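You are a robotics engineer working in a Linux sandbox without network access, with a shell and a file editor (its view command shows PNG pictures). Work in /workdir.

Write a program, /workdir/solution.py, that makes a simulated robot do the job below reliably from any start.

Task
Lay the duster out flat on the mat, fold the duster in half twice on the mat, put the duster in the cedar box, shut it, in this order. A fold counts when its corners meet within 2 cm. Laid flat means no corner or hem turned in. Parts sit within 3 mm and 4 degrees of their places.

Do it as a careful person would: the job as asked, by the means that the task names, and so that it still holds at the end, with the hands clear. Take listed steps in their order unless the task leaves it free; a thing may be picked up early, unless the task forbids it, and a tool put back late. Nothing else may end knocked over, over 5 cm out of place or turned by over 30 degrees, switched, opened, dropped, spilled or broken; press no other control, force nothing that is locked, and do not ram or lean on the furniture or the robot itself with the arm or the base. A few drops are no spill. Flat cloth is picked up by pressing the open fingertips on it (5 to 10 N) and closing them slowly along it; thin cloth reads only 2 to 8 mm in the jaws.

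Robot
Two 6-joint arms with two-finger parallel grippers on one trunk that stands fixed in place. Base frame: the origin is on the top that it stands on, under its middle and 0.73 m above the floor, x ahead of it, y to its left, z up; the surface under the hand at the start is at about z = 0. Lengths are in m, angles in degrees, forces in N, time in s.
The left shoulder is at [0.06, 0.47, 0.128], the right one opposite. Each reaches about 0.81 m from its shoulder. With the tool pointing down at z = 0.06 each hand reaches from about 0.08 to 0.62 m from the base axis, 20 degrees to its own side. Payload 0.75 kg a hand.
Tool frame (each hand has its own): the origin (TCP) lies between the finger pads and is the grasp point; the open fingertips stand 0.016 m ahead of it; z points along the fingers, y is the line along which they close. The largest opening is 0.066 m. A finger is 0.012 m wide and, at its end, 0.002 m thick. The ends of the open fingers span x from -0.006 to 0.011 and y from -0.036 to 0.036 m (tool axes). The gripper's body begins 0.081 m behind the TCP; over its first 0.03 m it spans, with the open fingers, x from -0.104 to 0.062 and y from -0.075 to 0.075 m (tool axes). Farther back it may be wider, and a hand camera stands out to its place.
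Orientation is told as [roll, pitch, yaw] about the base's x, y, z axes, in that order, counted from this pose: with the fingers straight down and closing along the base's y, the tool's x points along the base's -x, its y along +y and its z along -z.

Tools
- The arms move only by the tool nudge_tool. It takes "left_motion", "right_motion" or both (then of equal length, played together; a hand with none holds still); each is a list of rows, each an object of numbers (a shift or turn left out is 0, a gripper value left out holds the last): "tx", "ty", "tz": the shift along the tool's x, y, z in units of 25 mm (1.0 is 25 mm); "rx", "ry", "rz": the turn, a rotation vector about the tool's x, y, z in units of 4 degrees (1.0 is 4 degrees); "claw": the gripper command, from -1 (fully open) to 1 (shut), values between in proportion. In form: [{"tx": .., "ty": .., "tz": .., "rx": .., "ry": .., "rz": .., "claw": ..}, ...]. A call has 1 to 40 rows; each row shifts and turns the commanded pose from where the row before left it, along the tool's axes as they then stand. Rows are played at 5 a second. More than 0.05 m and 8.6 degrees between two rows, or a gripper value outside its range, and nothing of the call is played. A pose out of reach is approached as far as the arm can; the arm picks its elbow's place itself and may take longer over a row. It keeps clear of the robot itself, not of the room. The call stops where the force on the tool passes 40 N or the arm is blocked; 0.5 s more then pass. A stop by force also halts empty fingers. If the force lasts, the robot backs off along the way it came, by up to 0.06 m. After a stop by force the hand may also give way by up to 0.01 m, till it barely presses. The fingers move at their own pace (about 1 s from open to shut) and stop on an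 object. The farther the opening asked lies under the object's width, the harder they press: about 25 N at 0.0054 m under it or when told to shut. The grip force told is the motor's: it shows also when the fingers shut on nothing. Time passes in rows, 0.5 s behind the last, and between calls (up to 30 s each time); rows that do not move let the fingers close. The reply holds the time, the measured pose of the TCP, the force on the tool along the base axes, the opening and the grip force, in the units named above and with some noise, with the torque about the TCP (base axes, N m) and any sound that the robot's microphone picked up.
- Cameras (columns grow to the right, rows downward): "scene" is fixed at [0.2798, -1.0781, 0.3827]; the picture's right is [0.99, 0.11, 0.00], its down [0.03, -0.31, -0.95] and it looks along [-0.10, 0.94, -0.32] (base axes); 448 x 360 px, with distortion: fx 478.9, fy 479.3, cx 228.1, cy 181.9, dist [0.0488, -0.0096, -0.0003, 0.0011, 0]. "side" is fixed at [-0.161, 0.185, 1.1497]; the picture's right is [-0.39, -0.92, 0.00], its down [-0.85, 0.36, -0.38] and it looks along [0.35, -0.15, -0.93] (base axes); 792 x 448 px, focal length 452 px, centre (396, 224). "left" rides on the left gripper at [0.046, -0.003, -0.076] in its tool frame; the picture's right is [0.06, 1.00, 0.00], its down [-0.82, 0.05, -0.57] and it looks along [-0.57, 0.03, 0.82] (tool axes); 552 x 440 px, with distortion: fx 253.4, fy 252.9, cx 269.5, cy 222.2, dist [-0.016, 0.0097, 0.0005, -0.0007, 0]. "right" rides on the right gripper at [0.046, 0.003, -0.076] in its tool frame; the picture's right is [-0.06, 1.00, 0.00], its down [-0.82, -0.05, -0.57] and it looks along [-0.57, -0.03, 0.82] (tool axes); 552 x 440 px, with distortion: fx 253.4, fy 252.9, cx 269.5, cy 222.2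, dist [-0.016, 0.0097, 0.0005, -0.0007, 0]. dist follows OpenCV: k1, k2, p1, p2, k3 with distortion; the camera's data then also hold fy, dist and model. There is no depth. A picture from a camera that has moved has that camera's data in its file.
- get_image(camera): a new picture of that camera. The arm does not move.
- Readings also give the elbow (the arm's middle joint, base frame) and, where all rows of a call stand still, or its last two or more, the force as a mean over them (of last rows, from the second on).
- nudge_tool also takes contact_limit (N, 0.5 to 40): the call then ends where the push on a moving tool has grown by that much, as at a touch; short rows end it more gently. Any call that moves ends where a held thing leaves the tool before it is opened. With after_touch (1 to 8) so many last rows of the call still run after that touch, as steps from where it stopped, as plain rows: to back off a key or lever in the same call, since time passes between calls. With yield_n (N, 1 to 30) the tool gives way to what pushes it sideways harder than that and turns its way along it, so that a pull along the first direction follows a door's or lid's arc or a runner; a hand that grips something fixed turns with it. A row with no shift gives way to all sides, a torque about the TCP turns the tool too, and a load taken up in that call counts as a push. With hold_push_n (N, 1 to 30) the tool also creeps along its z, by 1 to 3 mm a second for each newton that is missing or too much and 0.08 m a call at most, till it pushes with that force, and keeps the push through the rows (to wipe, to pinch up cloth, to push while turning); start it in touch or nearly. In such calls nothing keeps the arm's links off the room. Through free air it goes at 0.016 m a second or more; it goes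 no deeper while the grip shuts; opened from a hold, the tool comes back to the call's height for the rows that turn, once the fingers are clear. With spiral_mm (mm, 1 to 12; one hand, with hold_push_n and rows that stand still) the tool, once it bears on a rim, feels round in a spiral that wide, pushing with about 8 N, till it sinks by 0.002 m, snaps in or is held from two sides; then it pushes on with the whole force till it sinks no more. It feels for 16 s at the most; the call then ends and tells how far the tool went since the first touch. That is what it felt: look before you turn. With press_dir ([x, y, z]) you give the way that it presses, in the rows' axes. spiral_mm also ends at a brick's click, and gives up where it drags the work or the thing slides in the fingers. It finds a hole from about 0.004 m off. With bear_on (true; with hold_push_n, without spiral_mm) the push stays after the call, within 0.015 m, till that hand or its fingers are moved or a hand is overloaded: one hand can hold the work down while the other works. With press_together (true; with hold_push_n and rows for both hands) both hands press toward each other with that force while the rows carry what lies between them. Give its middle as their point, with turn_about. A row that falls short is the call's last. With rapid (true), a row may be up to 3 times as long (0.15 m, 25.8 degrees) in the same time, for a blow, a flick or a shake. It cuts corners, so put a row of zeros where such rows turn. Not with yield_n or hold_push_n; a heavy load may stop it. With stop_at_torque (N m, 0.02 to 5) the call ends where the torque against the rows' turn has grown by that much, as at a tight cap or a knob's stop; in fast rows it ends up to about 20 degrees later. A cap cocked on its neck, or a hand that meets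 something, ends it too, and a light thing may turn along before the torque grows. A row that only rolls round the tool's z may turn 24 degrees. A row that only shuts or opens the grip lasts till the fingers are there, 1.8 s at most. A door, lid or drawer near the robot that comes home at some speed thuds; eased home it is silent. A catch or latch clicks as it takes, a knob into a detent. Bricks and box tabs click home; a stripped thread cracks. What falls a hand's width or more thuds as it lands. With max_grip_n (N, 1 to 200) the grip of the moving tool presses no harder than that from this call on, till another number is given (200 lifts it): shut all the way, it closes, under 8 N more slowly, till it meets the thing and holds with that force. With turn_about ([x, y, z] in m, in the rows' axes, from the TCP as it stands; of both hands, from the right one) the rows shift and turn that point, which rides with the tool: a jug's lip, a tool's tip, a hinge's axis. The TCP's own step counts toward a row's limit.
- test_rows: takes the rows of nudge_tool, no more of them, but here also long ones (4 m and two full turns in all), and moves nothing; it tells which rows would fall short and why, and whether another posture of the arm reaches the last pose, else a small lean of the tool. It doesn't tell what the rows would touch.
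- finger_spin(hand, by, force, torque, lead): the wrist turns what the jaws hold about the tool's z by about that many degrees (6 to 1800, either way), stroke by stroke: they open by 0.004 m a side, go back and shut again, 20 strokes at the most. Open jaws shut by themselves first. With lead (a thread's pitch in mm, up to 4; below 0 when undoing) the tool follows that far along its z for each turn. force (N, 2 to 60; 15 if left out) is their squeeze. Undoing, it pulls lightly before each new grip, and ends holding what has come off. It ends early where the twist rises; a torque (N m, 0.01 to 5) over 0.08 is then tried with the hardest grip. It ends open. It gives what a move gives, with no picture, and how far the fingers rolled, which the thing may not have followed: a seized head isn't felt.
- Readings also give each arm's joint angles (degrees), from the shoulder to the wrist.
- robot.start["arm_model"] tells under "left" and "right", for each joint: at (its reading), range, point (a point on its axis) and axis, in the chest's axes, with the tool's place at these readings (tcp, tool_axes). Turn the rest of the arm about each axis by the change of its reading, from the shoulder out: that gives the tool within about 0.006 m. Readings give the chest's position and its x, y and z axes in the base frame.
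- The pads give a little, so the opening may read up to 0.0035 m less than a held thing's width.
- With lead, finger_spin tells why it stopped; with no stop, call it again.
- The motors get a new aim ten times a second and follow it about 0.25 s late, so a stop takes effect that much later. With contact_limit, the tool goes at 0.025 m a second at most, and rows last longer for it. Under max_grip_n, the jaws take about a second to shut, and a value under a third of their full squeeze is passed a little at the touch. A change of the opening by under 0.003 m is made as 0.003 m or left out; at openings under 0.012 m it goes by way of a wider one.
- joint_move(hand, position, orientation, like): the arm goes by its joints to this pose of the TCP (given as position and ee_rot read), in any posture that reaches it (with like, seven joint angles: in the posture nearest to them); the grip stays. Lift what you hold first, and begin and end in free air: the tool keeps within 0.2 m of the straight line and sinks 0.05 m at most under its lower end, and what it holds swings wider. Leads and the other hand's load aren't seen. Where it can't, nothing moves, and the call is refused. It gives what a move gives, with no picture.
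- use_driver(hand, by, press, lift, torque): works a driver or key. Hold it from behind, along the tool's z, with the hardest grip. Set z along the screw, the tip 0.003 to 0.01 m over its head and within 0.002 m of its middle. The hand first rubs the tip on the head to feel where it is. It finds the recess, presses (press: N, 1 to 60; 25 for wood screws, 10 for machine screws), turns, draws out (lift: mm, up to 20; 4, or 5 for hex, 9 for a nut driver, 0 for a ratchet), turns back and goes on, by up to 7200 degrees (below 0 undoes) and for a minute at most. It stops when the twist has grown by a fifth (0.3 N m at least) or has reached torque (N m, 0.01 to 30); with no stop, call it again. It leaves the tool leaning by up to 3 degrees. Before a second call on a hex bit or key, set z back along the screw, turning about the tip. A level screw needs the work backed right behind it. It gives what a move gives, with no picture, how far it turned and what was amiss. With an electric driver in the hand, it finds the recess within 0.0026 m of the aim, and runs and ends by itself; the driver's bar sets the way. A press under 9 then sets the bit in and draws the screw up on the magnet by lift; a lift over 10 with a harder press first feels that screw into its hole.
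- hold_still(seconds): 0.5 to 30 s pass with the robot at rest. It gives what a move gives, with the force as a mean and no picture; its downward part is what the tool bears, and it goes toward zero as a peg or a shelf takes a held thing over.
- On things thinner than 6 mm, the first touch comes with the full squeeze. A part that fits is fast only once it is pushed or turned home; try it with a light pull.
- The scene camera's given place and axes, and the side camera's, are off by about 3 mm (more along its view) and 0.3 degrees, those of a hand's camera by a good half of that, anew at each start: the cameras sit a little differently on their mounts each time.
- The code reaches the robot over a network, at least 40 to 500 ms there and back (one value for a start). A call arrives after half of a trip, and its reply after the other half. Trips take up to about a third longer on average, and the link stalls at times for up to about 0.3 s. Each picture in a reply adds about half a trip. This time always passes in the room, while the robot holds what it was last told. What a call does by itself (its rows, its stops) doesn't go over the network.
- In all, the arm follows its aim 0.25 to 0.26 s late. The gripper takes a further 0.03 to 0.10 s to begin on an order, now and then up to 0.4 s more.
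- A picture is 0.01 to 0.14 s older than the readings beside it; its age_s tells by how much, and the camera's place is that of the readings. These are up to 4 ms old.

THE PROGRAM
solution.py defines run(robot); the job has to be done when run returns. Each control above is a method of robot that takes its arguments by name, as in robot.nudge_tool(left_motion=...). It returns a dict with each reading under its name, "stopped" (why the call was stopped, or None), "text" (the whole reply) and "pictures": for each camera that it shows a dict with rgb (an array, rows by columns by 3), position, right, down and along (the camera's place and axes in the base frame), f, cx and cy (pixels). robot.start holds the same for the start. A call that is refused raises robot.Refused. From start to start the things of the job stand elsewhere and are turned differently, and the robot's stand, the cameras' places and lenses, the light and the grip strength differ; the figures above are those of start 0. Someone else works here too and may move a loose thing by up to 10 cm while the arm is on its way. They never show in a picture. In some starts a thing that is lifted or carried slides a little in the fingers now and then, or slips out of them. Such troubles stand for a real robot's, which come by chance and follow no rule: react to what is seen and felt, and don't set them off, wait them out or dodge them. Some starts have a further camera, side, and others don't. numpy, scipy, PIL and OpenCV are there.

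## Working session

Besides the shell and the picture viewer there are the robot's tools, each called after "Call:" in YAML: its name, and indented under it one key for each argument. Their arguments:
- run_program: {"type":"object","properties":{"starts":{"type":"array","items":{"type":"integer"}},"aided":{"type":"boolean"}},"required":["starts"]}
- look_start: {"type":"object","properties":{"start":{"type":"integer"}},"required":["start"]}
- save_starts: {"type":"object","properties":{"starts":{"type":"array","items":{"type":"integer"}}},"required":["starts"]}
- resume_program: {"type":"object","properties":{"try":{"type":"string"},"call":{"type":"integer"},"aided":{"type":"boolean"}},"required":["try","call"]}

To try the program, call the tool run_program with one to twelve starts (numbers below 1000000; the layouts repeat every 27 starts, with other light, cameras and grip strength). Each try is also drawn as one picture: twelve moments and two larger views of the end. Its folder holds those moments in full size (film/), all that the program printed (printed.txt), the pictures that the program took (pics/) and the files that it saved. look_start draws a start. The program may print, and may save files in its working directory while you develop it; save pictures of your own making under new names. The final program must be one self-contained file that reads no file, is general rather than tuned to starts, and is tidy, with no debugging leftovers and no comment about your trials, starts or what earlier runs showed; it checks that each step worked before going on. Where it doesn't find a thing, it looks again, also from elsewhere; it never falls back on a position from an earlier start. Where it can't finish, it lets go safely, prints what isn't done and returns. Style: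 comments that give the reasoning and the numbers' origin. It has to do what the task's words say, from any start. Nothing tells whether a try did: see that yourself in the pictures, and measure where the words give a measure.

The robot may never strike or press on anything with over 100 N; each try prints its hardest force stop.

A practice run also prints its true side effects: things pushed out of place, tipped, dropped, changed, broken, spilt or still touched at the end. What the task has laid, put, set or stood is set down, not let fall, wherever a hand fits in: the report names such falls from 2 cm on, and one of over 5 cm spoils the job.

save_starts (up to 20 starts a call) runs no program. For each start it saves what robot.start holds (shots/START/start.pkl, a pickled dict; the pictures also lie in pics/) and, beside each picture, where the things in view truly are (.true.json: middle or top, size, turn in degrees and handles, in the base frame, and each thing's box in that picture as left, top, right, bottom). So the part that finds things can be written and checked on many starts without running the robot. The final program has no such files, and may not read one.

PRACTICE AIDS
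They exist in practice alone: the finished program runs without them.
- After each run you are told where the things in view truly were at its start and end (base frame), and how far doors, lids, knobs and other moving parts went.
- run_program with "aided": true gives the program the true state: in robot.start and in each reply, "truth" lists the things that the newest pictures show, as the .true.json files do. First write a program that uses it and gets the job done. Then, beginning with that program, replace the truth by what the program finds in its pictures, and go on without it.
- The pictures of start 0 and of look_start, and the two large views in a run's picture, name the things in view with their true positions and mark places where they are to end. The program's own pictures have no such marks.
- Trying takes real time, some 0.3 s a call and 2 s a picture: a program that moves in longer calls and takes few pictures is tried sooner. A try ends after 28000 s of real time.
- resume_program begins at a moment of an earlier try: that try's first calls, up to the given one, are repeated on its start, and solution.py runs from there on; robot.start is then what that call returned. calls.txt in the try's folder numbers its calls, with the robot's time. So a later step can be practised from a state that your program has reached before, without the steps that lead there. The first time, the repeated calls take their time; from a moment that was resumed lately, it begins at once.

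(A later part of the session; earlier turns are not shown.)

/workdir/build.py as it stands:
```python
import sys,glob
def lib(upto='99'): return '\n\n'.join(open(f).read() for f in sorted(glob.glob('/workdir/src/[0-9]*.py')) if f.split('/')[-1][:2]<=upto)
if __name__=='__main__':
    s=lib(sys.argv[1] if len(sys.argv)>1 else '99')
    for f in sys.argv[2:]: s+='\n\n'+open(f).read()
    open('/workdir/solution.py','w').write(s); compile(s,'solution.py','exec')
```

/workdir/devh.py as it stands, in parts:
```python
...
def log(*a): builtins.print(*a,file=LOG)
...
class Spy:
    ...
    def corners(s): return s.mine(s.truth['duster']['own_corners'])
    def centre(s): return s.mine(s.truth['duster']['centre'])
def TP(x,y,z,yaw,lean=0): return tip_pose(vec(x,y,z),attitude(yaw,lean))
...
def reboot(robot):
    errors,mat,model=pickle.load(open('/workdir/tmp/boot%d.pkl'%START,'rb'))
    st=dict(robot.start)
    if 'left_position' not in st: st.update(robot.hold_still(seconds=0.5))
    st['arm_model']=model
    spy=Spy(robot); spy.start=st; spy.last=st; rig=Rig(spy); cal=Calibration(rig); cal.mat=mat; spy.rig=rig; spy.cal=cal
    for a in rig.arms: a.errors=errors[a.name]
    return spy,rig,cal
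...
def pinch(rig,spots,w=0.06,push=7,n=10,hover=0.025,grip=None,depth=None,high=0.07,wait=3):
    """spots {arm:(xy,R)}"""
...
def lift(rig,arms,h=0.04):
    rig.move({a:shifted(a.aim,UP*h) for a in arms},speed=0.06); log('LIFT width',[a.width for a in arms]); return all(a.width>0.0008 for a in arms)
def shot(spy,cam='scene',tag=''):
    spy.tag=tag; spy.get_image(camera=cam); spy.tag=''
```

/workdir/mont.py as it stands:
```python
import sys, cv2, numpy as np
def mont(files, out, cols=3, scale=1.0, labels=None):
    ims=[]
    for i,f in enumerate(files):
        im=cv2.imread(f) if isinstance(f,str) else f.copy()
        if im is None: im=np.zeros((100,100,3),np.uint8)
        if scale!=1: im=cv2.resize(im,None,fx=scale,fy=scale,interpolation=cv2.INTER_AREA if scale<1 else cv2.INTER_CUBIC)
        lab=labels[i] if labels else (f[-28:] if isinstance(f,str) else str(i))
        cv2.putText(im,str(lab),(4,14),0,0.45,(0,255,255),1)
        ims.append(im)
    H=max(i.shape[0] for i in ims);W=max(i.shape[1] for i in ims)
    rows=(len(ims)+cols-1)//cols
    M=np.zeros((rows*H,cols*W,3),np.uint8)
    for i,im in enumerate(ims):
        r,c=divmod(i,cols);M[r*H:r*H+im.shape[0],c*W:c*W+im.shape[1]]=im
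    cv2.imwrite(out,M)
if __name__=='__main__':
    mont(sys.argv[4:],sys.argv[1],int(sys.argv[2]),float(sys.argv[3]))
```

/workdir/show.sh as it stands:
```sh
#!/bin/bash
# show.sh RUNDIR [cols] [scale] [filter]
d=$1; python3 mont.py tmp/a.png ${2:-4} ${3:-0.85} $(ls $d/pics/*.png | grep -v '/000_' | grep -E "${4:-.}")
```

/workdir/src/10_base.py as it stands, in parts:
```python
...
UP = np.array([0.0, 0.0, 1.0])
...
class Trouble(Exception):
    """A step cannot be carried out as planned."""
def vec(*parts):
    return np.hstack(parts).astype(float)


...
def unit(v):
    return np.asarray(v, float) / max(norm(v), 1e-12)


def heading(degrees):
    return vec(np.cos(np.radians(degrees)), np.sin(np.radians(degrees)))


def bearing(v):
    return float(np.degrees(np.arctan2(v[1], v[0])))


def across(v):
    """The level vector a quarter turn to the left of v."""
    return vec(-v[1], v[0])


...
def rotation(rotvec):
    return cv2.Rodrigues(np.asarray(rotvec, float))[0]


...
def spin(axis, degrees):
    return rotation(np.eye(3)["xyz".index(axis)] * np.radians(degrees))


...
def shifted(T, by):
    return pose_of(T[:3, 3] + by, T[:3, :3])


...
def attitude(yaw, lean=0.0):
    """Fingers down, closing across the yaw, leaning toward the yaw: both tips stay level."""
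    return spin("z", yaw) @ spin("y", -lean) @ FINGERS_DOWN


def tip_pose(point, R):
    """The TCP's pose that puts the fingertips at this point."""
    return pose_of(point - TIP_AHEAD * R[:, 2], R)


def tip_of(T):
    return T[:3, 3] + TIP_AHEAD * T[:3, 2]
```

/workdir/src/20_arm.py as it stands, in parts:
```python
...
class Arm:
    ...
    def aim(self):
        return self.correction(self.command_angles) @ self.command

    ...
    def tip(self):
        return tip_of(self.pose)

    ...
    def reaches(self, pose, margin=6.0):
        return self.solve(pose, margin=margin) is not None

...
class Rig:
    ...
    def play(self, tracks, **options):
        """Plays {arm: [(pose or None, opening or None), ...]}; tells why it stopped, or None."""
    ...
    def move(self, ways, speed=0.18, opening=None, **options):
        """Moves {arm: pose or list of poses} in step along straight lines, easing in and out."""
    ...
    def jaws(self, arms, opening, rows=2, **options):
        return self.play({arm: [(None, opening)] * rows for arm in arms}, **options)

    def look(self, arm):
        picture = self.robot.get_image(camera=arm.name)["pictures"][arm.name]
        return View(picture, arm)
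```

```bash
cd /workdir; cat runs/008_start0/log.txt | cut -c1-220; ./show.sh runs/008_start0 4 0.8
```

```text
 #1 look 1 right  ([[0.232, -0.222, 0.003], [0.182, -0.171, 0.001], [0.24, 0.08, 0.003], [0.413, -0.113, 0.001]], 0.62, 0.035)
 #2 t96.7 r 7 [0.1821, -0.2014, 0.121] [-1.0, -0.4, 29.6] F [4.8, 9.0, 0.1] w 0.066 0.1   
 #3 t99.7 l 11 [0.2502, 0.0359, 0.0447] [0.3, -1.9, -76.8] F [0.9, -1.3, 4.6] w 0.0601 0.0   
 #3 t99.7 r 11 [0.215, -0.1471, 0.0499] [-0.7, -1.2, 30.2] F [-0.3, 0.4, 5.2] w 0.0601 0.0   
 #4 t100.8 l 2 [0.2487, 0.0383, 0.0386] [0.2, -1.4, -76.3] F [0.4, -1.7, 4.3] w 0.0601 0.1   
 #4 t100.8 r 2 [0.2174, -0.1501, 0.0398] [-0.9, -0.8, 30.2] F [-1.3, -3.9, 1.5] w 0.0601 0.1   
 #5 t102.5 l 5 [0.2493, 0.0368, 0.0178] [0.2, -1.8, -76.6] F [2.4, -5.2, 12.9] w 0.0601 0.0   
 #5 t102.5 r 5 [0.2176, -0.1483, 0.0166] [-0.6, -0.8, 30.5] F [-1.7, -0.8, 10.3] w 0.0598 0.1   
 #6 t108.4 l 15 [0.2481, 0.0342, 0.0175] [0.2, -2.4, -76.4] F [0.78, -2.95, 10.79] w 0.0026 25.8 {'hold_push_n': 7}  
 #6 t108.4 r 15 [0.2174, -0.1457, 0.0164] [-0.2, -1.2, 30.2] F [-1.0, 0.82, 10.41] w 0.0021 24.6 {'hold_push_n': 7}  
PINCH left w 0.06 push 7 depth None touch [ 1.5 -1.1  3.1] 0.31 Fz 12.9 shut [ 0.3 -3.9  2.7] 0.31 Fz 10.79 width 0.0026
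PINCH right w 0.06 push 7 depth None touch [0.8 1.6 0.9] 0.3 Fz 10.3 shut [0.6 4.3 0.7] 0.67 Fz 10.41 width 0.0021
 #7 look 2 left  ([[0.204, -0.196, 0.005], [0.184, -0.177, 0.001], [0.243, 0.065, 0.032], [0.422, -0.093, 0.001]], 0.52, 0.036)
 #8 look 3 right  ([[0.204, -0.196, 0.005], [0.184, -0.177, 0.001], [0.243, 0.065, 0.032], [0.422, -0.093, 0.001]], 0.52, 0.036)
 #9 t110.8 l 5 [0.2442, 0.0432, 0.0362] [-0.4, 0.7, -76.5] F [0.4, -2.0, -7.7] w 0.0026 24.9   
 #9 t110.8 r 5 [0.2158, -0.1528, 0.0422] [-1.5, 0.6, 30.1] F [0.2, 1.2, -7.7] w 0.0021 24.6   
LIFT width [0.0026, 0.0021]
 #10 t113.1 l 8 [0.2581, -0.0061, 0.1484] [-0.1, -9.0, -47.0] F [-1.0, 5.7, -4.7] w 0.0026 24.6   
 #10 t113.1 r 8 [0.2621, -0.2189, 0.1554] [-1.1, -8.8, 42.7] F [3.6, 7.2, -2.2] w 0.0021 24.9   
 #11 look 4 scene  ([[0.254, -0.281, 0.001], [0.242, -0.215, 0.058], [0.239, 0.017, 0.16], [0.395, -0.053, 0.001]], 0.38, 0.16)
 #12 t116.0 l 9 [0.374, -0.0078, 0.2748] [0.2, -24.4, -46.9] F [-11.8, 16.6, -10.9] w 0.0026 25.5   
 #12 t116.0 r 9 [0.3766, -0.2218, 0.2754] [-0.3, -23.7, 42.4] F [-8.1, -3.1, -6.1] w 0.0021 24.9   
 #13 look 5 scene  ([[0.352, -0.202, 0.11], [0.363, -0.204, 0.172], [0.352, 0.017, 0.277], [0.409, -0.049, 0.07]], 0.16, 0.284)
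 #14 look 6 side  ([[0.36, -0.204, 0.108], [0.367, -0.205, 0.172], [0.352, 0.017, 0.277], [0.401, -0.05, 0.069]], 0.16, 0.284)
 #15 t118.9 l 8 [0.2999, -0.0075, 0.1515] [0.1, -9.3, -46.7] F [6.6, -14.5, 3.8] w 0.0026 25.5   
 #15 t118.9 r 8 [0.3026, -0.2203, 0.1626] [-0.9, -9.4, 42.3] F [0.8, 1.7, 3.5] w 0.0021 25.0   
 #16 look 7 scene  ([[0.274, -0.221, 0.001], [0.281, -0.217, 0.062], [0.28, 0.016, 0.162], [0.37, -0.061, 0.002]], 0.21, 0.162)
 #17 t121.5 l 8 [0.2007, -0.0079, 0.0628] [-0.7, -0.4, -46.6] F [-0.1, -2.8, 5.1] w 0.0026 25.3   
 #17 t121.5 r 8 [0.2053, -0.2198, 0.0645] [-1.4, -0.3, 43.0] F [0.0, 2.1, 5.1] w 0.0021 24.7   
 #18 look 8 scene  ([[0.265, -0.233, 0.001], [0.214, -0.222, 0.001], [0.183, 0.014, 0.078], [0.37, -0.061, 0.002]], 0.49, 0.078)
 #19 t124.2 l 8 [0.1117, -0.0067, 0.0189] [-0.5, 0.5, -46.4] F [1.4, -9.6, 0.8] w 0.0026 24.7   
 #19 t124.2 r 8 [0.1163, -0.2172, 0.0269] [-1.3, -0.3, 42.8] F [1.1, 2.7, 4.2] w 0.0021 24.9   
 #20 look 9 scene  ([[0.235, -0.312, 0.001], [0.179, -0.218, 0.001], [0.095, 0.014, 0.035], [0.333, -0.055, 0.002]], 0.71, 0.035)
 #21 t127.6 l 5 [0.1117, -0.0064, 0.019] [-0.4, 0.5, -46.1] F [-0.2, 2.05, 0.01] w 0.0395 0.0   
 #21 t127.6 r 5 [0.1161, -0.2172, 0.0269] [-1.3, -0.2, 42.8] F [-1.06, -3.46, -0.59] w 0.04 0.0   
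 #22 t129.2 l 4 [0.1108, -0.0036, 0.0734] [0.5, 1.8, -46.1] F [-0.4, -0.1, -7.2] w 0.0395 0.0   
 #22 t129.2 r 4 [0.1155, -0.2215, 0.0865] [-2.1, 0.8, 42.9] F [0.8, 1.9, -5.6] w 0.04 0.0   
 #23 t132.0 l 10 [0.2525, 0.1947, 0.2063] [-0.6, 0.5, -60.8] F [6.4, -9.0, 0.5] w 0.0655 0.0   
 #23 t132.0 r 10 [0.2507, -0.174, 0.2548] [-2.9, 19.4, -3.9] F [-7.1, -8.2, -5.8] w 0.066 0.1   
 #24 look 10 right  ([[0.235, -0.312, 0.001], [0.179, -0.216, 0.001], [0.09, 0.016, 0.03], [0.333, -0.056, 0.002]], 0.74, 0.03)
```

View /workdir/tmp/a.png

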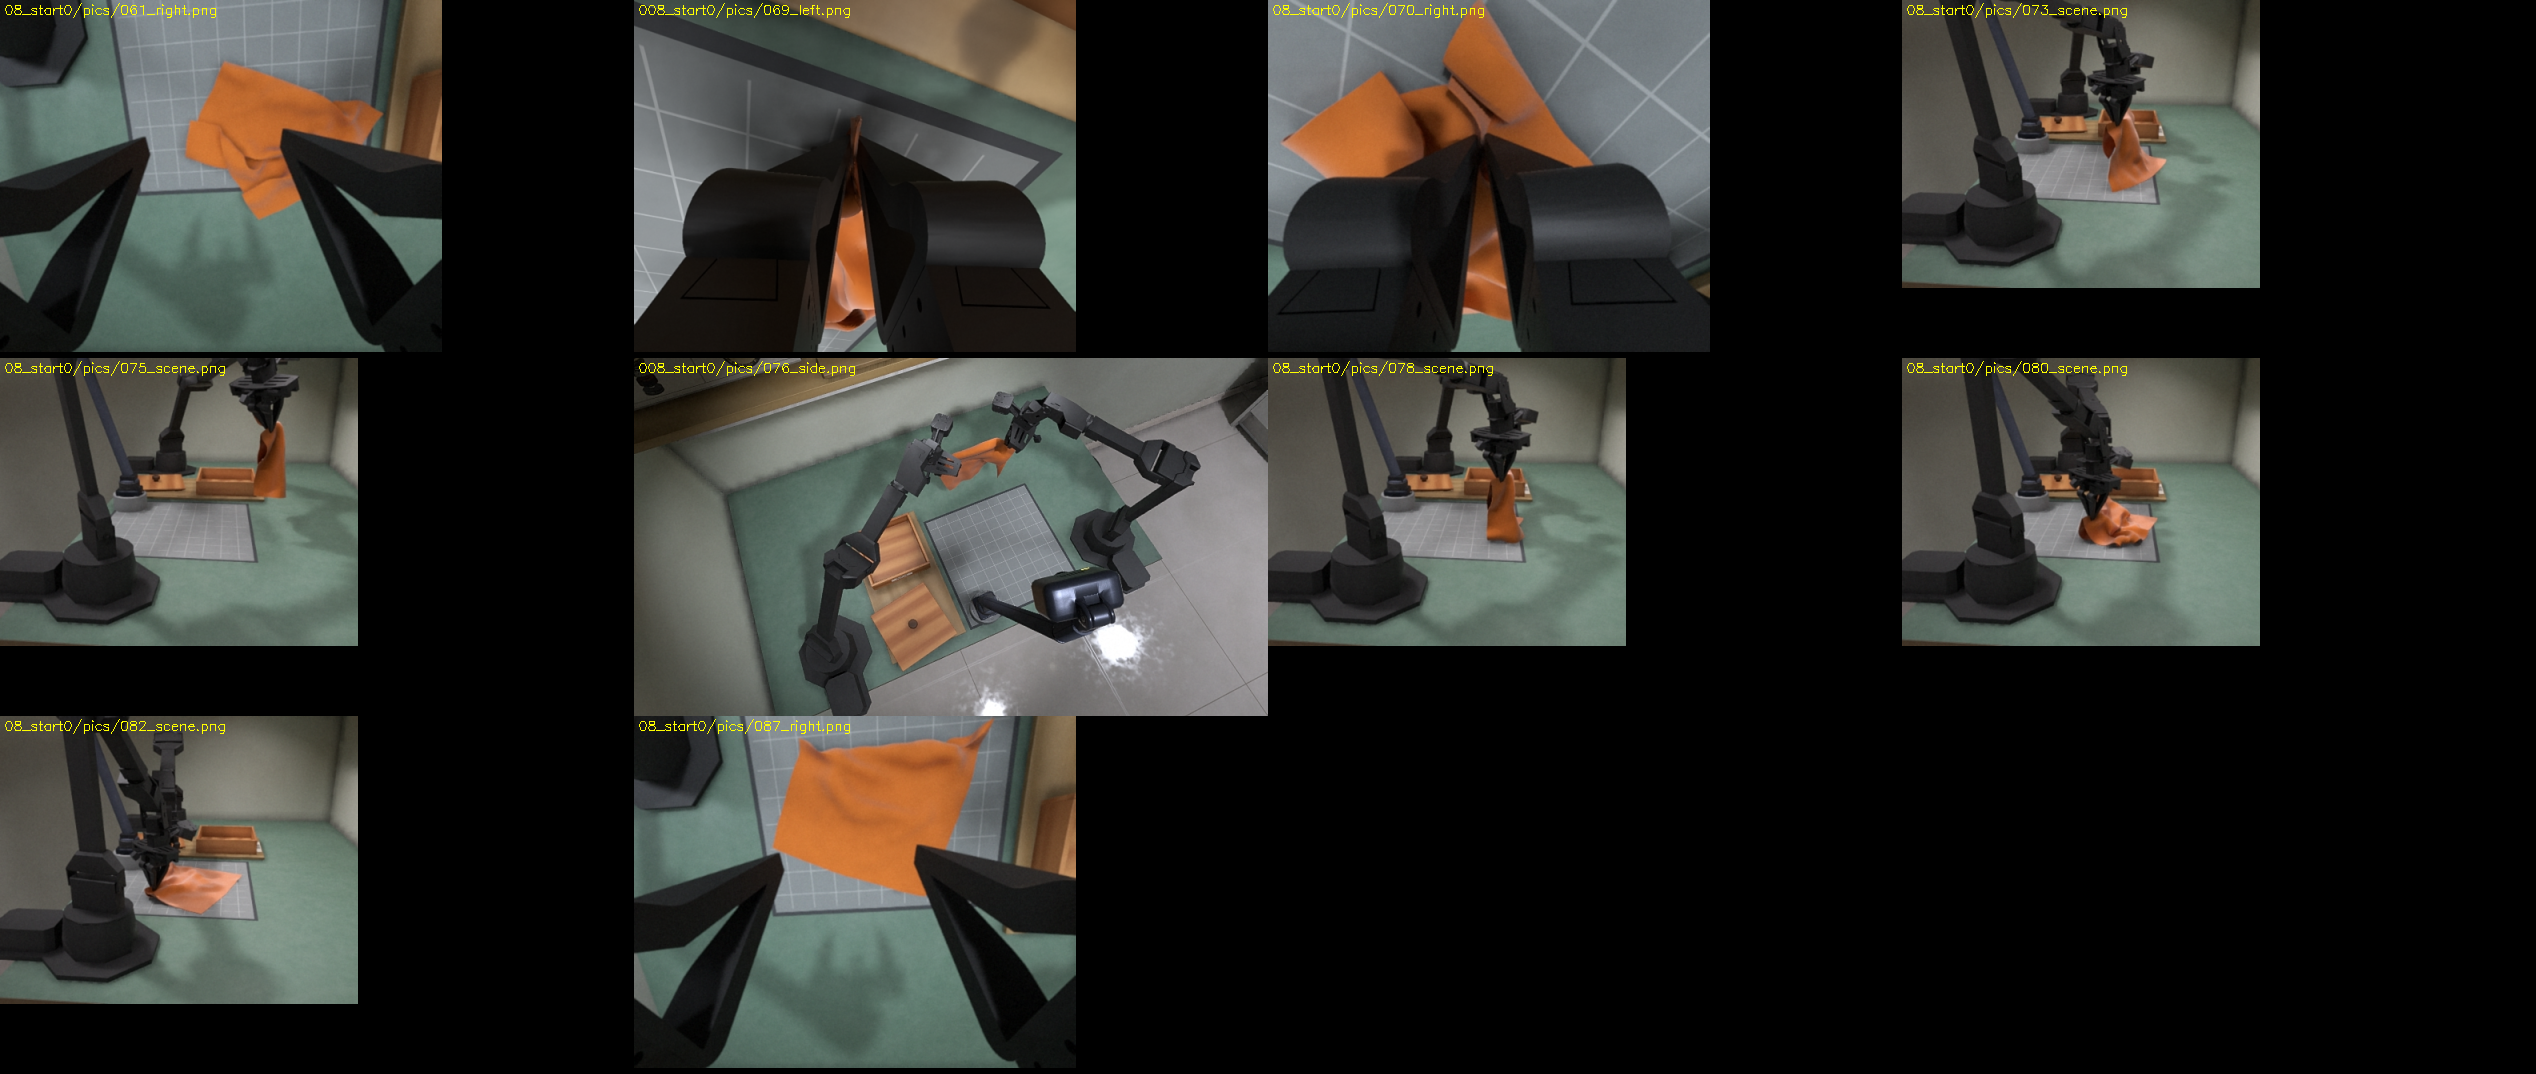

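```bash
cd /workdir; tail -3 runs/008_start0/calls.txt; cat >> devh.py <<'E'
def spread(rig,arms,w=0.05,push=4,n=6):
    rig.move({a:shifted(a.aim,-UP*(a.tip[2]-0.001)) for a in arms},speed=0.04)
    rig.play({a:[(None,0)]*2+[(None,x) for x in np.linspace(0.006,w,n)]+[(None,w)]*2 for a in arms},hold_push_n=push)
    log('SPREAD',[(np.round(a.tip*1000,1),a.force[2]) for a in arms])
def park(spy,rig):
    L,R=rig.arms
    rig.move({a:shifted(a.aim,UP*0.06) for a in rig.arms if a.tip[2]<0.1})
    rig.move({L:TP(0.25,0.2,0.2,-60,0),R:TP(0.28,-0.17,0.25,0,-20)},opening=0.066); rig.look(R)
E
cat > exp.py <<'E'
def run(robot):
    spy,rig,cal=reboot(robot); L,R=rig.left,rig.right
    rig.look(R); c=spy.corners(); m=spy.centre()
    e=unit((c[3]-c[0])[:2]); a=bearing(e)-90
    uL=heading(a-135); uR=heading(a+135)
    rig.move({R:TP(0.24,-0.28,0.1,a-45)})
    pinch(rig,{L:(c[3][:2]+0.03*uL,attitude(a+45-90*0,0)),R:(c[0][:2]+0.03*uR,attitude(a-45))},w=0.04)
    rig.look(L); rig.look(R)
    if not lift(rig,[L,R]): return
    y=-0.13; h=0.115
    def both(x,z,lean=0): return {L:tip_pose(vec(x,y+h,z),spin('x',-lean)@attitude(45)),R:tip_pose(vec(x,y-h,z),spin('x',lean)@attitude(-45))}
    rig.move(both(0.22,0.15,0),speed=0.12); shot(spy)
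    rig.move(both(0.09,0.29,10),speed=0.12); shot(spy); shot(spy,'side')
    rig.move(both(0.13,0.2,0),speed=0.12); shot(spy)
    rig.move(both(0.24,0.07,0),speed=0.12); shot(spy)
    rig.move(both(0.32,0.012,0),speed=0.08); shot(spy)
    spread(rig,[L,R],0.045); rig.look(L); rig.look(R)
    park(spy,rig)
E
python3 build.py 40 devh.py exp.py
```

```text
68 129.2 s nudge_tool
69 132.0 s nudge_tool
70 132.2 s get_image
```

Call:
resume_program:
  try: "008_start0"
  call: 69
  aided: true

```text
start 0: the program crashed; ended at 135 s after 2 calls; force stops 0; side effects: none; picture: runs/009_start0/film.png
truly, at the start (base frame, m): duster middle [0.336, -0.489, 0.015], its own corners [[0.339, -0.611, 0.025], [0.289, -0.561, 0.018], [0.284, -0.347, 0.003], [0.419, -0.525, 0.023]], 36% lying open; mat top [0.158, -0.131, 0.0], turned 90.0 degrees; duster box top [0.288, 0.204, 0.017], turned -180.0 degrees; cedar lid middle [0.04, 0.225, 0.027], turned -79.0 degrees; cedar box middle [0.288, 0.204, 0.035], turned -90.0 degrees; cedar box job board middle [0.183, 0.204, 0.006], turned -90.0 degrees
truly, at the end (base frame, m): duster middle [0.181, -0.137, 0.004], its own corners [[0.235, -0.312, 0.001], [0.179, -0.216, 0.001], [0.09, 0.016, 0.03], [0.333, -0.056, 0.002]], 74% lying open; mat top [0.158, -0.131, 0.0], turned 90.0 degrees; duster box top [0.288, 0.204, 0.017], turned -180.0 degrees; cedar lid middle [0.04, 0.225, 0.027], turned -79.0 degrees; cedar box middle [0.288, 0.204, 0.035], turned -90.0 degrees; cedar box job board middle [0.183, 0.204, 0.006], turned -90.0 degrees
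Traceback (most recent call last):
  File "solution.py", line 640, in run
    pinch(rig,{L:(c[3][:2]+0.03*uL,attitude(a+45-90*0,0)),R:(c[0][:2]+0.03*uR,attitude(a-45))},w=0.04)
    ~~~~~^^^^^^^^^^^^^^^^^^^^^^^^^^^^^^^^^^^^^^^^^^^^^^^^^^^^^^^^^^^^^^^^^^^^^^^^^^^^^^^^^^^^^^^^^^^^^
  File "solution.py", line 613, in pinch
    rig.move({a:[T(a,max(high,0.6*a.tip[2])),T(a,hover)] for a in spots},opening=w); rig.settle({a:T(a,hover) for a in spots},tries=1,within=0.002)
    ~~~~~~~~^^^^^^^^^^^^^^^^^^^^^^^^^^^^^^^^^^^^^^^^^^^^^^^^^^^^^^^^^^^^^^^^^^^^^^^
  File "solution.py", line 274, in move
    return self.play(tracks, **options)
           ~~~~~~~~~^^^^^^^^^^^^^^^^^^^
  File "solution.py", line 246, in play
    plans = {arm: arm.rows(track[first:first + self.MOST_ROWS]) for arm, track in tracks.items()}
                  ~~~~~~~~^^^^^^^^^^^^^^^^^^^^^^^^^^^^^^^^^^^^^
  File "solution.py", line 208, in rows
    raise Trouble(f"the {self.name} arm does not reach {np.round(pose[:3, 3], 3)}")
<run_path>.Trouble: the left arm does not reach [ 0.299 -0.051  0.136]
```

```bash
cd /workdir; cat >> devh.py <<'E'
def tilted(arm,point,R):
    """lean outward till reachable"""
    out=unit((point-arm.shoulder)[:2])
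    for lean in range(0,61,5):
        T=tip_pose(point,rotation(-vec(across(out),0)*np.radians(lean))@R)
        if arm.reaches(T): return T
    raise Trouble('no reach %s'%point)
E
python3 - <<'E'
s=open('/workdir/devh.py').read()
s=s.replace("[T(a,max(high,0.6*a.tip[2])),T(a,hover)]","[tilted(a,vec(spots[a][0][:2],max(high,0.6*a.tip[2])),spots[a][1]),T(a,hover)]")
s=s.replace("rig.move({a:shifted(a.aim,UP*h) for a in arms},speed=0.06)","rig.move({a:tilted(a,tip_of(a.aim)+UP*h,a.aim[:3,:3]) for a in arms},speed=0.06)")
s=s.replace("rig.move({a:shifted(a.aim,UP*0.06) for a in rig.arms if a.tip[2]<0.1})","rig.move({a:tilted(a,tip_of(a.aim)+UP*0.06*(a.tip[2]<0.1),a.aim[:3,:3]) for a in rig.arms})")
open('/workdir/devh.py','w').write(s)
E
cat > exp.py <<'E'
def run(robot):
    spy,rig,cal=reboot(robot); L,R=rig.left,rig.right
    rig.look(R); c=spy.corners(); m=spy.centre()
    e=unit((c[3]-c[0])[:2]); a=bearing(e)-90
    uL=heading(a-135); uR=heading(a+135)
    rig.move({R:TP(0.24,-0.28,0.1,a-45)})
    pinch(rig,{L:(c[3][:2]-0.026*heading(a)-0.015*e,attitude(a-90,15)),R:(c[0][:2]+0.03*uR,attitude(a-45))},w=0.044)
    rig.look(L); rig.look(R)
    if not lift(rig,[L,R]): return
    y=-0.13; h=0.115
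    def both(x,z,lean=0): return {L:tilted(L,vec(x,y+h,z),attitude(-90,15)),R:tilted(R,vec(x,y-h,z),attitude(-45))}
    rig.move(both(0.22,0.15,0),speed=0.12); shot(spy)
    rig.move(both(0.09,0.29,10),speed=0.12); shot(spy); shot(spy,'side')
    rig.move(both(0.13,0.2,0),speed=0.12); shot(spy)
    rig.move(both(0.24,0.07,0),speed=0.12); shot(spy)
    rig.move(both(0.32,0.012,0),speed=0.08); shot(spy)
    spread(rig,[L,R],0.045); rig.look(L); rig.look(R)
    park(spy,rig)
E
python3 build.py 40 devh.py exp.py
```

```text
(no output)
```

Call:
resume_program:
  try: "008_start0"
  call: 69
  aided: true

```text
start 0: the program ran to its end; ended at 181 s after 27 calls; force stops 0; side effects: none; picture: runs/010_start0/film.png
truly, at the start (base frame, m): duster middle [0.336, -0.489, 0.015], its own corners [[0.339, -0.611, 0.025], [0.289, -0.561, 0.018], [0.284, -0.347, 0.003], [0.419, -0.525, 0.023]], 36% lying open; mat top [0.158, -0.131, 0.0], turned 90.0 degrees; duster box top [0.288, 0.204, 0.017], turned -180.0 degrees; cedar lid middle [0.04, 0.225, 0.027], turned -79.0 degrees; cedar box middle [0.288, 0.204, 0.035], turned -90.0 degrees; cedar box job board middle [0.183, 0.204, 0.006], turned -90.0 degrees
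truly, at the end (base frame, m): duster middle [0.222, -0.123, 0.004], its own corners [[0.343, -0.267, 0.009], [0.134, -0.244, 0.001], [0.101, 0.021, 0.007], [0.348, -0.002, 0.001]], 86% lying open; mat top [0.158, -0.131, 0.0], turned 90.0 degrees; duster box top [0.288, 0.204, 0.017], turned -180.0 degrees; cedar lid middle [0.04, 0.225, 0.027], turned -79.0 degrees; cedar box middle [0.288, 0.204, 0.035], turned -90.0 degrees; cedar box job board middle [0.183, 0.204, 0.006], turned -90.0 degrees
```

```bash
cd /workdir; cat > last.sh <<'E'
#!/bin/bash
d=$(ls -d runs/* | tail -1); echo $d; grep -E "${4:-^[A-Z]|look|stopped|short}" $d/log.txt | cut -c1-200; ./show.sh $d ${1:-5} ${2:-0.7} ${3:-.}
E
chmod +x last.sh; ./last.sh
```

```text
runs/010_start0
 #1 look 1 right  ([[0.235, -0.312, 0.001], [0.179, -0.216, 0.001], [0.09, 0.016, 0.03], [0.333, -0.056, 0.002]], 0.74, 0.03)
PINCH left w 0.044 push 7 depth None touch [ 1.3 -3.5  5.2] 0.28 Fz 11.6 shut [-3.  -7.7  5.3] 0.45 Fz 10.49 width 0.0034
PINCH right w 0.044 push 7 depth None touch [0.6 1.8 0.7] 0.37 Fz 17.7 shut [0.3 2.3 0.8] 0.47 Fz 10.75 width 0.0026
 #7 look 2 left  ([[0.226, -0.303, 0.028], [0.181, -0.214, 0.001], [0.111, 0.035, 0.005], [0.32, -0.069, 0.001]], 0.67, 0.028)
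 #8 look 3 right  ([[0.226, -0.303, 0.028], [0.181, -0.214, 0.001], [0.111, 0.035, 0.005], [0.32, -0.069, 0.001]], 0.67, 0.028)
LIFT width [0.0026, 0.0029]
 #11 look 4 scene  ([[0.236, -0.271, 0.161], [0.184, -0.212, 0.001], [0.109, 0.03, 0.007], [0.241, -0.013, 0.119]], 0.46, 0.161)
 #13 look 5 scene  ([[0.11, -0.267, 0.303], [0.058, -0.249, 0.058], [0.073, 0.009, 0.06], [0.112, -0.013, 0.269]], 0.2, 0.303)
 #14 look 6 side  ([[0.11, -0.267, 0.303], [0.074, -0.255, 0.06], [0.087, 0.008, 0.059], [0.112, -0.013, 0.269]], 0.18, 0.303)
 #16 look 7 scene  ([[0.147, -0.269, 0.22], [0.076, -0.256, 0.001], [0.105, 0.002, 0.001], [0.153, -0.013, 0.172]], 0.26, 0.22)
 #18 look 8 scene  ([[0.255, -0.269, 0.089], [0.091, -0.245, 0.001], [0.066, 0.003, 0.006], [0.26, -0.012, 0.054]], 0.65, 0.089)
 #20 look 9 scene  ([[0.33, -0.27, 0.028], [0.134, -0.245, 0.001], [0.1, 0.02, 0.007], [0.333, -0.01, 0.001]], 0.8, 0.028)
SPREAD [(array([325.2, -10.9,   5.3]), np.float64(7.87)), (array([ 318.7, -244.7,    1.5]), np.float64(7.77))]
 #23 look 10 left  ([[0.344, -0.265, 0.006], [0.134, -0.244, 0.001], [0.102, 0.021, 0.007], [0.348, -0.004, 0.001]], 0.86, 0.023)
 #24 look 11 right  ([[0.344, -0.265, 0.006], [0.134, -0.244, 0.001], [0.102, 0.021, 0.007], [0.348, -0.004, 0.001]], 0.86, 0.023)
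 #27 look 12 right  ([[0.343, -0.267, 0.009], [0.134, -0.244, 0.001], [0.101, 0.021, 0.007], [0.348, -0.002, 0.001]], 0.86, 0.023)
```

View /workdir/tmp/a.png

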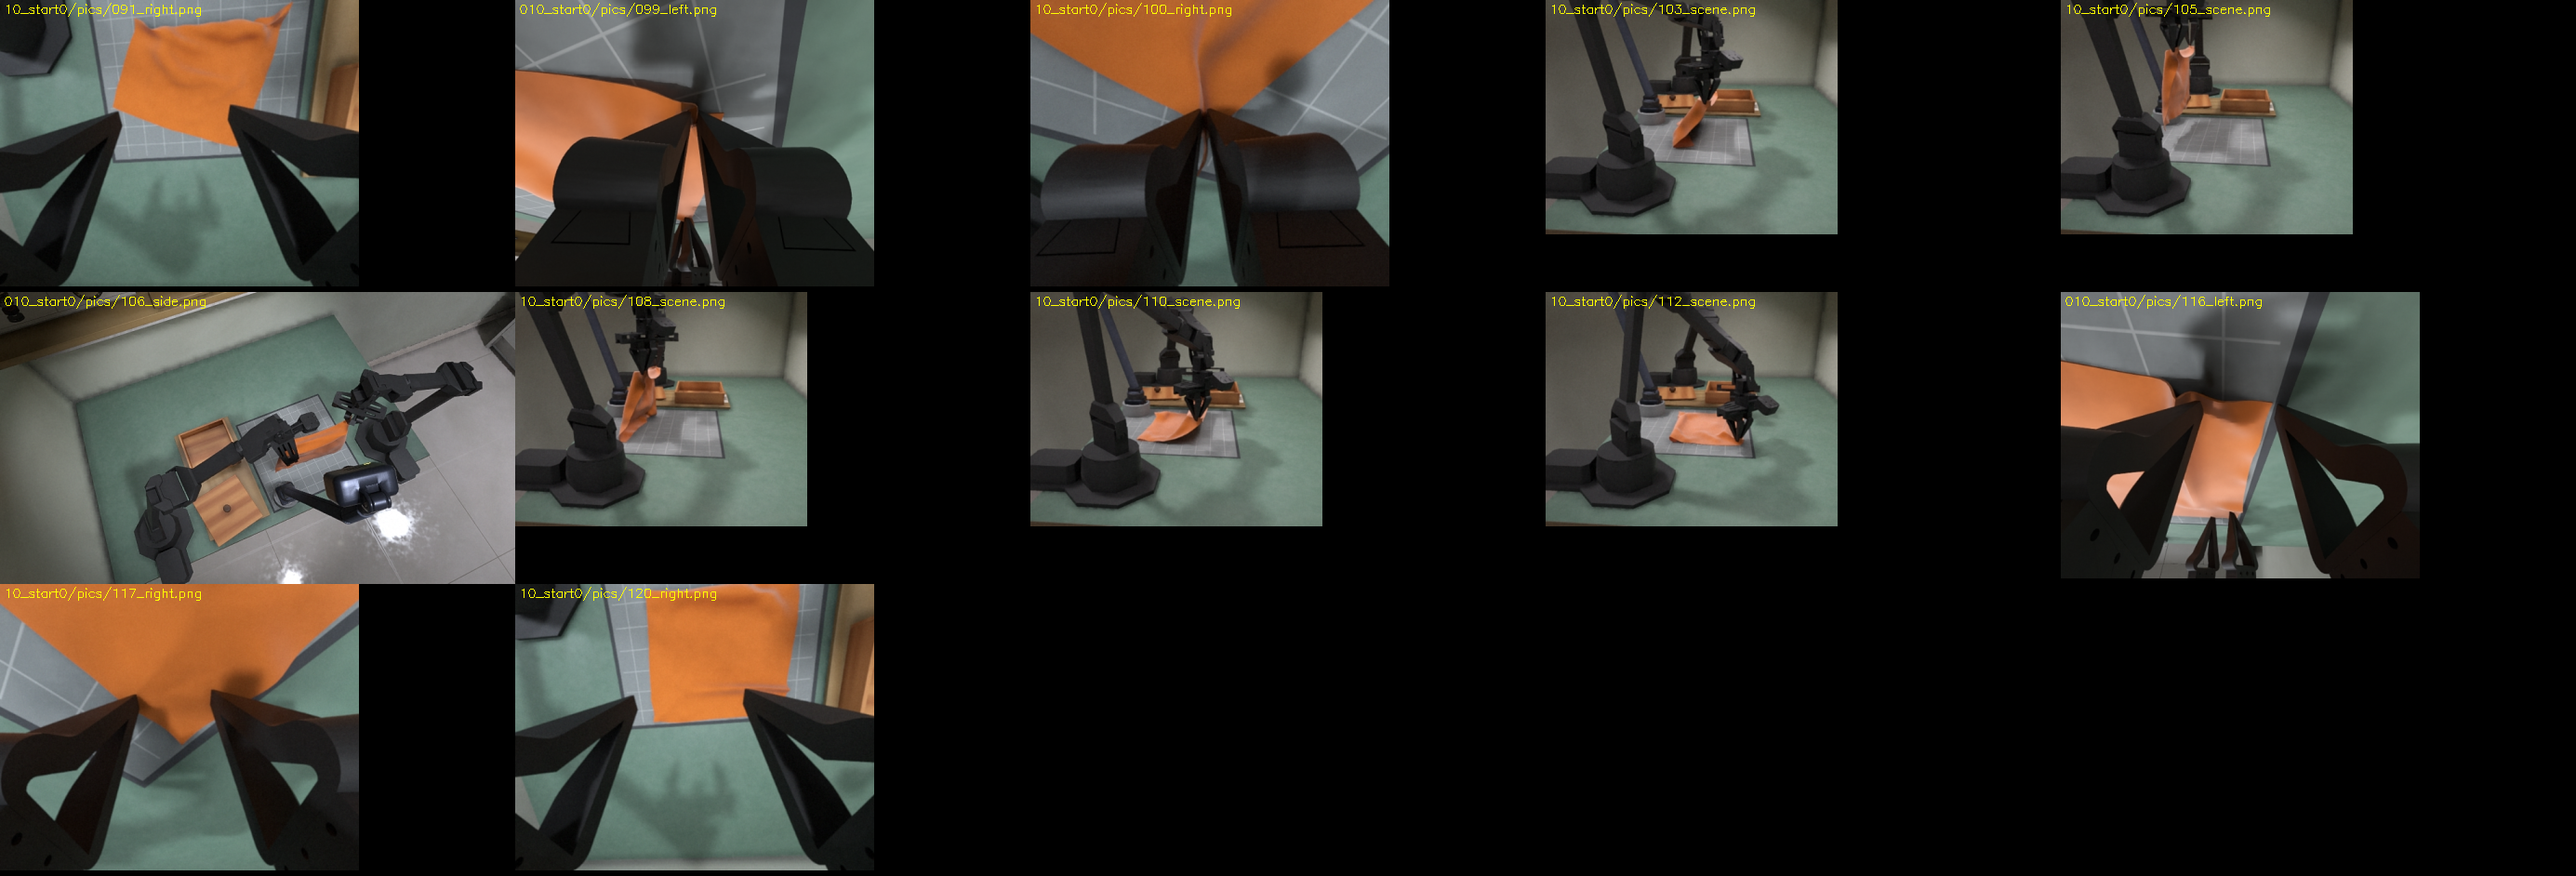

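```bash
cd /workdir; tail -2 runs/010_start0/calls.txt; cat > exp.py <<'E'
def run(robot):
    spy,rig,cal=reboot(robot); L,R=rig.left,rig.right
    rig.move({R:TP(0.22,-0.17,0.25,0,-30)})
    rig.look(R); c=spy.corners(); m=spy.centre()
    pL=c[3][:2]+[-0.018,-0.015]; pR=c[0][:2]+[-0.008,0.025]
    pinch(rig,{L:(pL,attitude(-90,15)),R:(pR,attitude(0))},w=0.044)
    rig.look(L); rig.look(R)
    if not lift(rig,[L,R],0.02): return
    def both(x,z): return {L:tilted(L,vec(x,pL[1]-0.003,z),attitude(-90,15)),R:tilted(R,vec(x,pR[1]+0.003,z),attitude(0))}
    way=[both(x,z) for x,z in [(0.30,0.07),(0.22,0.10),(0.15,0.07),(0.11,0.025),(0.095,0.012)]]
    rig.move({a:[w[a] for w in way[:2]] for a in (L,R)},speed=0.1); shot(spy)
    rig.move({a:[w[a] for w in way[2:]] for a in (L,R)},speed=0.1); shot(spy); rig.look(L); rig.look(R)
    rig.jaws([L,R],0.04,6); rig.look(L); rig.look(R)
    rig.move({a:tilted(a,tip_of(a.aim)+UP*0.06,a.aim[:3,:3]) for a in rig.arms}); rig.look(L); rig.look(R)
    rig.move({L:TP(0.25,0.2,0.2,-60,0),R:TP(0.22,-0.15,0.2,0,-25)},opening=0.066); rig.look(R)
E
python3 build.py 40 devh.py exp.py
```

```text
95 180.1 s nudge_tool
96 180.3 s get_image
```

Call:
resume_program:
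  try: "010_start0"
  call: 95
  aided: true

```text
start 0: the program ran to its end; ended at 218 s after 23 calls; force stops 0; side effects: none; picture: runs/011_start0/film.png
truly, at the start (base frame, m): duster middle [0.336, -0.489, 0.015], its own corners [[0.339, -0.611, 0.025], [0.289, -0.561, 0.018], [0.284, -0.347, 0.003], [0.419, -0.525, 0.023]], 36% lying open; mat top [0.158, -0.131, 0.0], turned 90.0 degrees; duster box top [0.288, 0.204, 0.017], turned -180.0 degrees; cedar lid middle [0.04, 0.225, 0.027], turned -79.0 degrees; cedar box middle [0.288, 0.204, 0.035], turned -90.0 degrees; cedar box job board middle [0.183, 0.204, 0.006], turned -90.0 degrees
truly, at the end (base frame, m): duster middle [0.115, -0.134, 0.007], its own corners [[0.112, -0.263, 0.025], [0.136, -0.25, 0.001], [0.113, 0.014, 0.003], [0.125, -0.018, 0.006]], 41% lying open; mat top [0.158, -0.131, 0.0], turned 90.0 degrees; duster box top [0.288, 0.204, 0.017], turned -180.0 degrees; cedar lid middle [0.04, 0.225, 0.027], turned -79.0 degrees; cedar box middle [0.288, 0.204, 0.035], turned -90.0 degrees; cedar box job board middle [0.183, 0.204, 0.006], turned -90.0 degrees
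```

```bash
cd /workdir; ./last.sh 4 0.72
```

```text
runs/011_start0
 #2 look 1 right  ([[0.343, -0.267, 0.009], [0.134, -0.244, 0.001], [0.101, 0.021, 0.007], [0.348, -0.002, 0.001]], 0.86, 0.023)
PINCH left w 0.044 push 7 depth None touch [ 1.3 -1.5  5.4] -0.21 Fz 7.5 shut [-2.7 -9.   5.4] 0.04 Fz 10.44 width 0.0023
PINCH right w 0.044 push 7 depth None touch [-0.1  1.4  1.3] 0.21 Fz 13.1 shut [-0.3  3.9  1.4] 0.5 Fz 10.28 width 0.0036
 #7 look 2 left  ([[0.346, -0.24, 0.001], [0.143, -0.249, 0.001], [0.113, 0.02, 0.005], [0.328, -0.011, 0.001]], 0.8, 0.021)
 #8 look 3 right  ([[0.346, -0.24, 0.001], [0.143, -0.249, 0.001], [0.113, 0.02, 0.005], [0.328, -0.011, 0.001]], 0.8, 0.021)
LIFT width [0.0023, 0.0023]
 #11 look 4 scene  ([[0.235, -0.237, 0.093], [0.143, -0.249, 0.001], [0.119, 0.016, 0.006], [0.233, -0.017, 0.07]], 0.44, 0.117)
 #12 t208.0 l 10 [0.0986, -0.0182, 0.0271] [0.3, -16.2, -90.9] F [-0.6, -7.7, 5.1] w 0.0021 25.3   ["left hand out of reach, approached as far as the arm can: row 10 (row 10: the arm would meet the ro
 #12 t208.0 r 10 [0.1014, -0.2356, 0.0293] [0.4, -0.8, -2.8] F [0.5, 6.9, 4.5] w 0.0023 24.9   ["left hand out of reach, approached as far as the arm can: row 10 (row 10: the arm would meet the robot'
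 #13 look 5 scene  ([[0.111, -0.235, 0.012], [0.136, -0.25, 0.001], [0.115, 0.015, 0.002], [0.115, -0.017, 0.005]], 0.39, 0.036)
 #14 look 6 left  ([[0.111, -0.235, 0.012], [0.136, -0.25, 0.001], [0.115, 0.015, 0.002], [0.115, -0.017, 0.005]], 0.39, 0.036)
 #15 look 7 right  ([[0.111, -0.235, 0.012], [0.136, -0.25, 0.001], [0.115, 0.015, 0.002], [0.115, -0.017, 0.005]], 0.39, 0.036)
 #17 look 8 left  ([[0.116, -0.259, 0.022], [0.136, -0.25, 0.001], [0.113, 0.014, 0.003], [0.125, -0.018, 0.006]], 0.41, 0.023)
 #18 look 9 right  ([[0.116, -0.259, 0.022], [0.136, -0.25, 0.001], [0.113, 0.014, 0.003], [0.125, -0.018, 0.006]], 0.41, 0.023)
 #20 look 10 left  ([[0.112, -0.263, 0.025], [0.136, -0.25, 0.001], [0.113, 0.014, 0.003], [0.125, -0.018, 0.006]], 0.41, 0.025)
 #21 look 11 right  ([[0.112, -0.263, 0.025], [0.136, -0.25, 0.001], [0.113, 0.014, 0.003], [0.125, -0.018, 0.006]], 0.41, 0.025)
 #23 look 12 right  ([[0.112, -0.263, 0.025], [0.136, -0.25, 0.001], [0.113, 0.014, 0.003], [0.125, -0.018, 0.006]], 0.41, 0.025)
```

View /workdir/tmp/a.png

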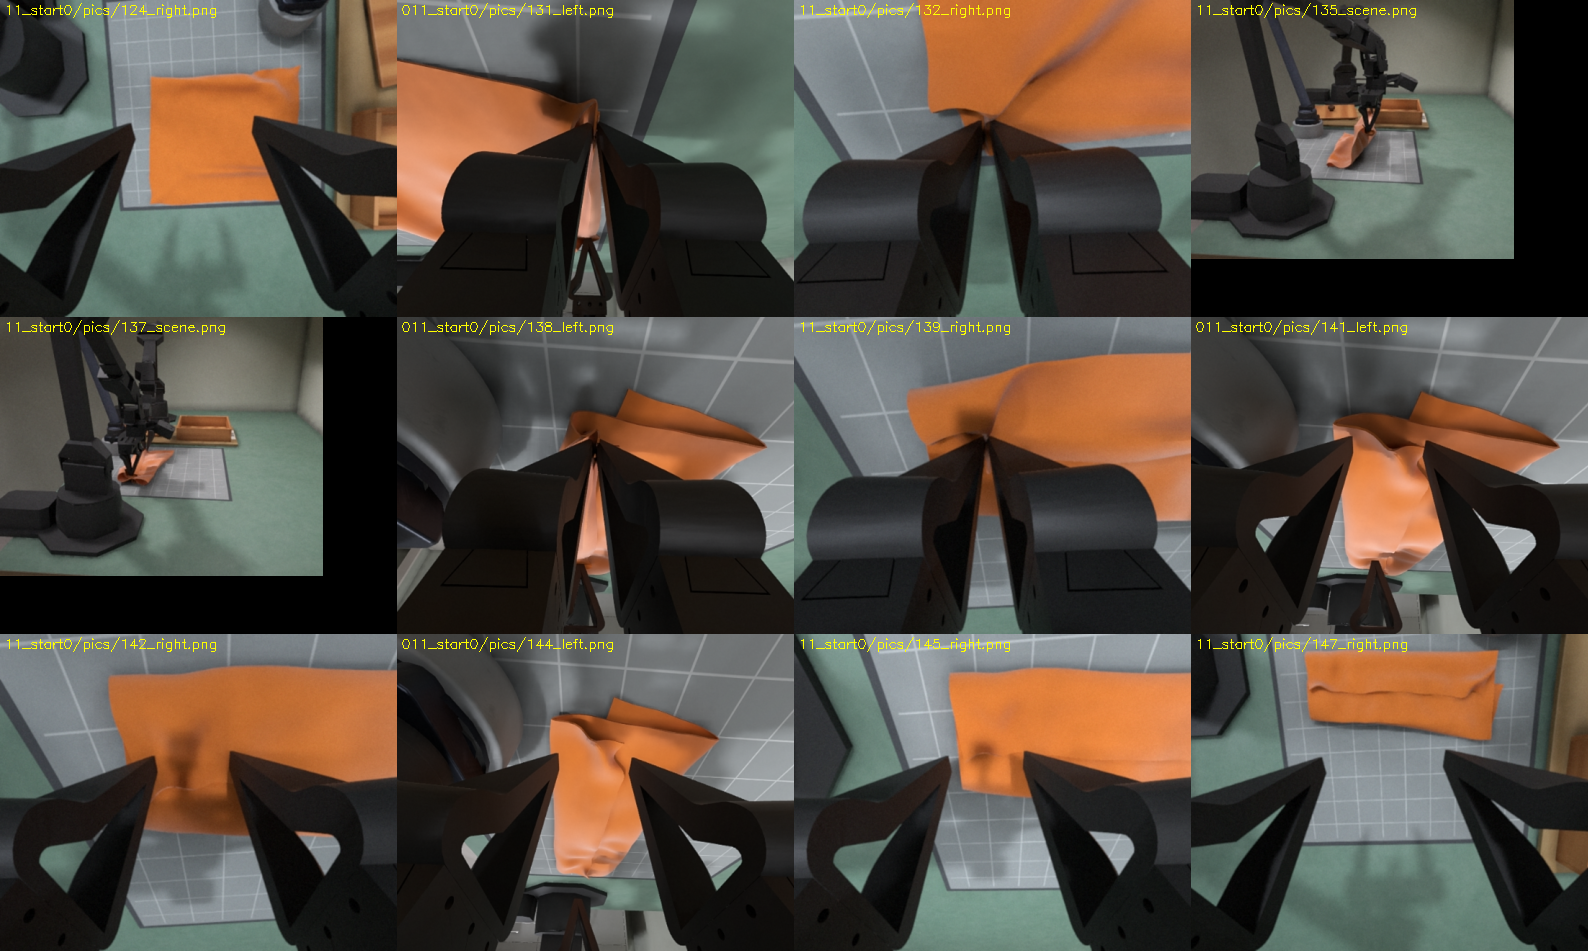

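```bash
cd /workdir; sed -n 78,85p runs/010_start0/calls.txt; cat >> devh.py <<'E'
def path(rig,ways,speed=0.1,**kw):
    return rig.move({a:[w[a] for w in ways] for a in ways[0]},speed=speed,**kw)
E
cat > exp.py <<'E'
def run(robot):
    spy,rig,cal=reboot(robot); L,R=rig.left,rig.right
    y=-0.14; h=0.118
    def both(x,z,lean=0): return {L:tilted(L,vec(x,y+h,z),attitude(-90,15)),R:tilted(R,vec(x,y-h,z),attitude(-45))}
    rig.move(both(0.085,0.255),speed=0.12); shot(spy)
    path(rig,[both(0.15,0.22)]); shot(spy)
    path(rig,[both(0.21,0.17)]); shot(spy)
    path(rig,[both(0.27,0.08)]); shot(spy)
    path(rig,[both(0.31,0.02),both(0.325,0.01)]); shot(spy)
    spread(rig,[L,R],0.045)
    rig.move({a:tilted(a,tip_of(a.aim)+UP*0.06,a.aim[:3,:3]) for a in rig.arms})
    rig.move({L:TP(0.25,0.2,0.2,-60,0),R:TP(0.22,-0.15,0.25,0,-30)},opening=0.066); rig.look(R)
E
python3 build.py 40 devh.py exp.py
```

```text
78 152.4 s nudge_tool
79 154.8 s nudge_tool
80 154.9 s get_image
81 157.7 s nudge_tool
82 157.9 s get_image
83 158.2 s get_image
84 160.2 s nudge_tool
85 160.4 s get_image
```

Call:
resume_program:
  try: "010_start0"
  call: 81
  aided: true

```text
start 0: the program ran to its end; ended at 178 s after 15 calls; force stops 0; side effects: none; picture: runs/012_start0/film.png
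truly, at the start (base frame, m): duster middle [0.336, -0.489, 0.015], its own corners [[0.339, -0.611, 0.025], [0.289, -0.561, 0.018], [0.284, -0.347, 0.003], [0.419, -0.525, 0.023]], 36% lying open; mat top [0.158, -0.131, 0.0], turned 90.0 degrees; duster box top [0.288, 0.204, 0.017], turned -180.0 degrees; cedar lid middle [0.04, 0.225, 0.027], turned -79.0 degrees; cedar box middle [0.288, 0.204, 0.035], turned -90.0 degrees; cedar box job board middle [0.183, 0.204, 0.006], turned -90.0 degrees
truly, at the end (base frame, m): duster middle [0.233, -0.133, 0.004], its own corners [[0.352, -0.28, 0.008], [0.156, -0.254, 0.001], [0.109, -0.001, 0.001], [0.354, -0.013, 0.001]], 83% lying open; mat top [0.158, -0.131, 0.0], turned 90.0 degrees; duster box top [0.288, 0.204, 0.017], turned -180.0 degrees; cedar lid middle [0.04, 0.225, 0.027], turned -79.0 degrees; cedar box middle [0.288, 0.204, 0.035], turned -90.0 degrees; cedar box job board middle [0.183, 0.204, 0.006], turned -90.0 degrees
```

```bash
cd /workdir; ./last.sh 3 0.9
```

```text
runs/012_start0
 #2 look 1 scene  ([[0.103, -0.28, 0.281], [0.043, -0.271, 0.041], [0.07, -0.011, 0.03], [0.107, -0.023, 0.235]], 0.21, 0.281)
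 #4 look 2 scene  ([[0.166, -0.281, 0.249], [0.109, -0.267, 0.009], [0.137, -0.008, 0.003], [0.169, -0.022, 0.208]], 0.2, 0.249)
 #6 look 3 scene  ([[0.225, -0.28, 0.199], [0.128, -0.257, 0.001], [0.134, 0.003, 0.002], [0.227, -0.021, 0.163]], 0.36, 0.199)
 #8 look 4 scene  ([[0.284, -0.278, 0.108], [0.135, -0.254, 0.001], [0.114, -0.002, 0.002], [0.289, -0.022, 0.073]], 0.58, 0.108)
 #10 look 5 scene  ([[0.335, -0.278, 0.034], [0.153, -0.255, 0.001], [0.107, -0.002, 0.002], [0.339, -0.02, 0.001]], 0.76, 0.034)
SPREAD [(array([329. , -23. ,   5.4]), np.float64(6.5)), (array([ 324.2, -251. ,    1.9]), np.float64(6.6))]
 #15 look 6 right  ([[0.352, -0.28, 0.008], [0.156, -0.254, 0.001], [0.109, -0.001, 0.001], [0.354, -0.013, 0.001]], 0.83, 0.025)
```

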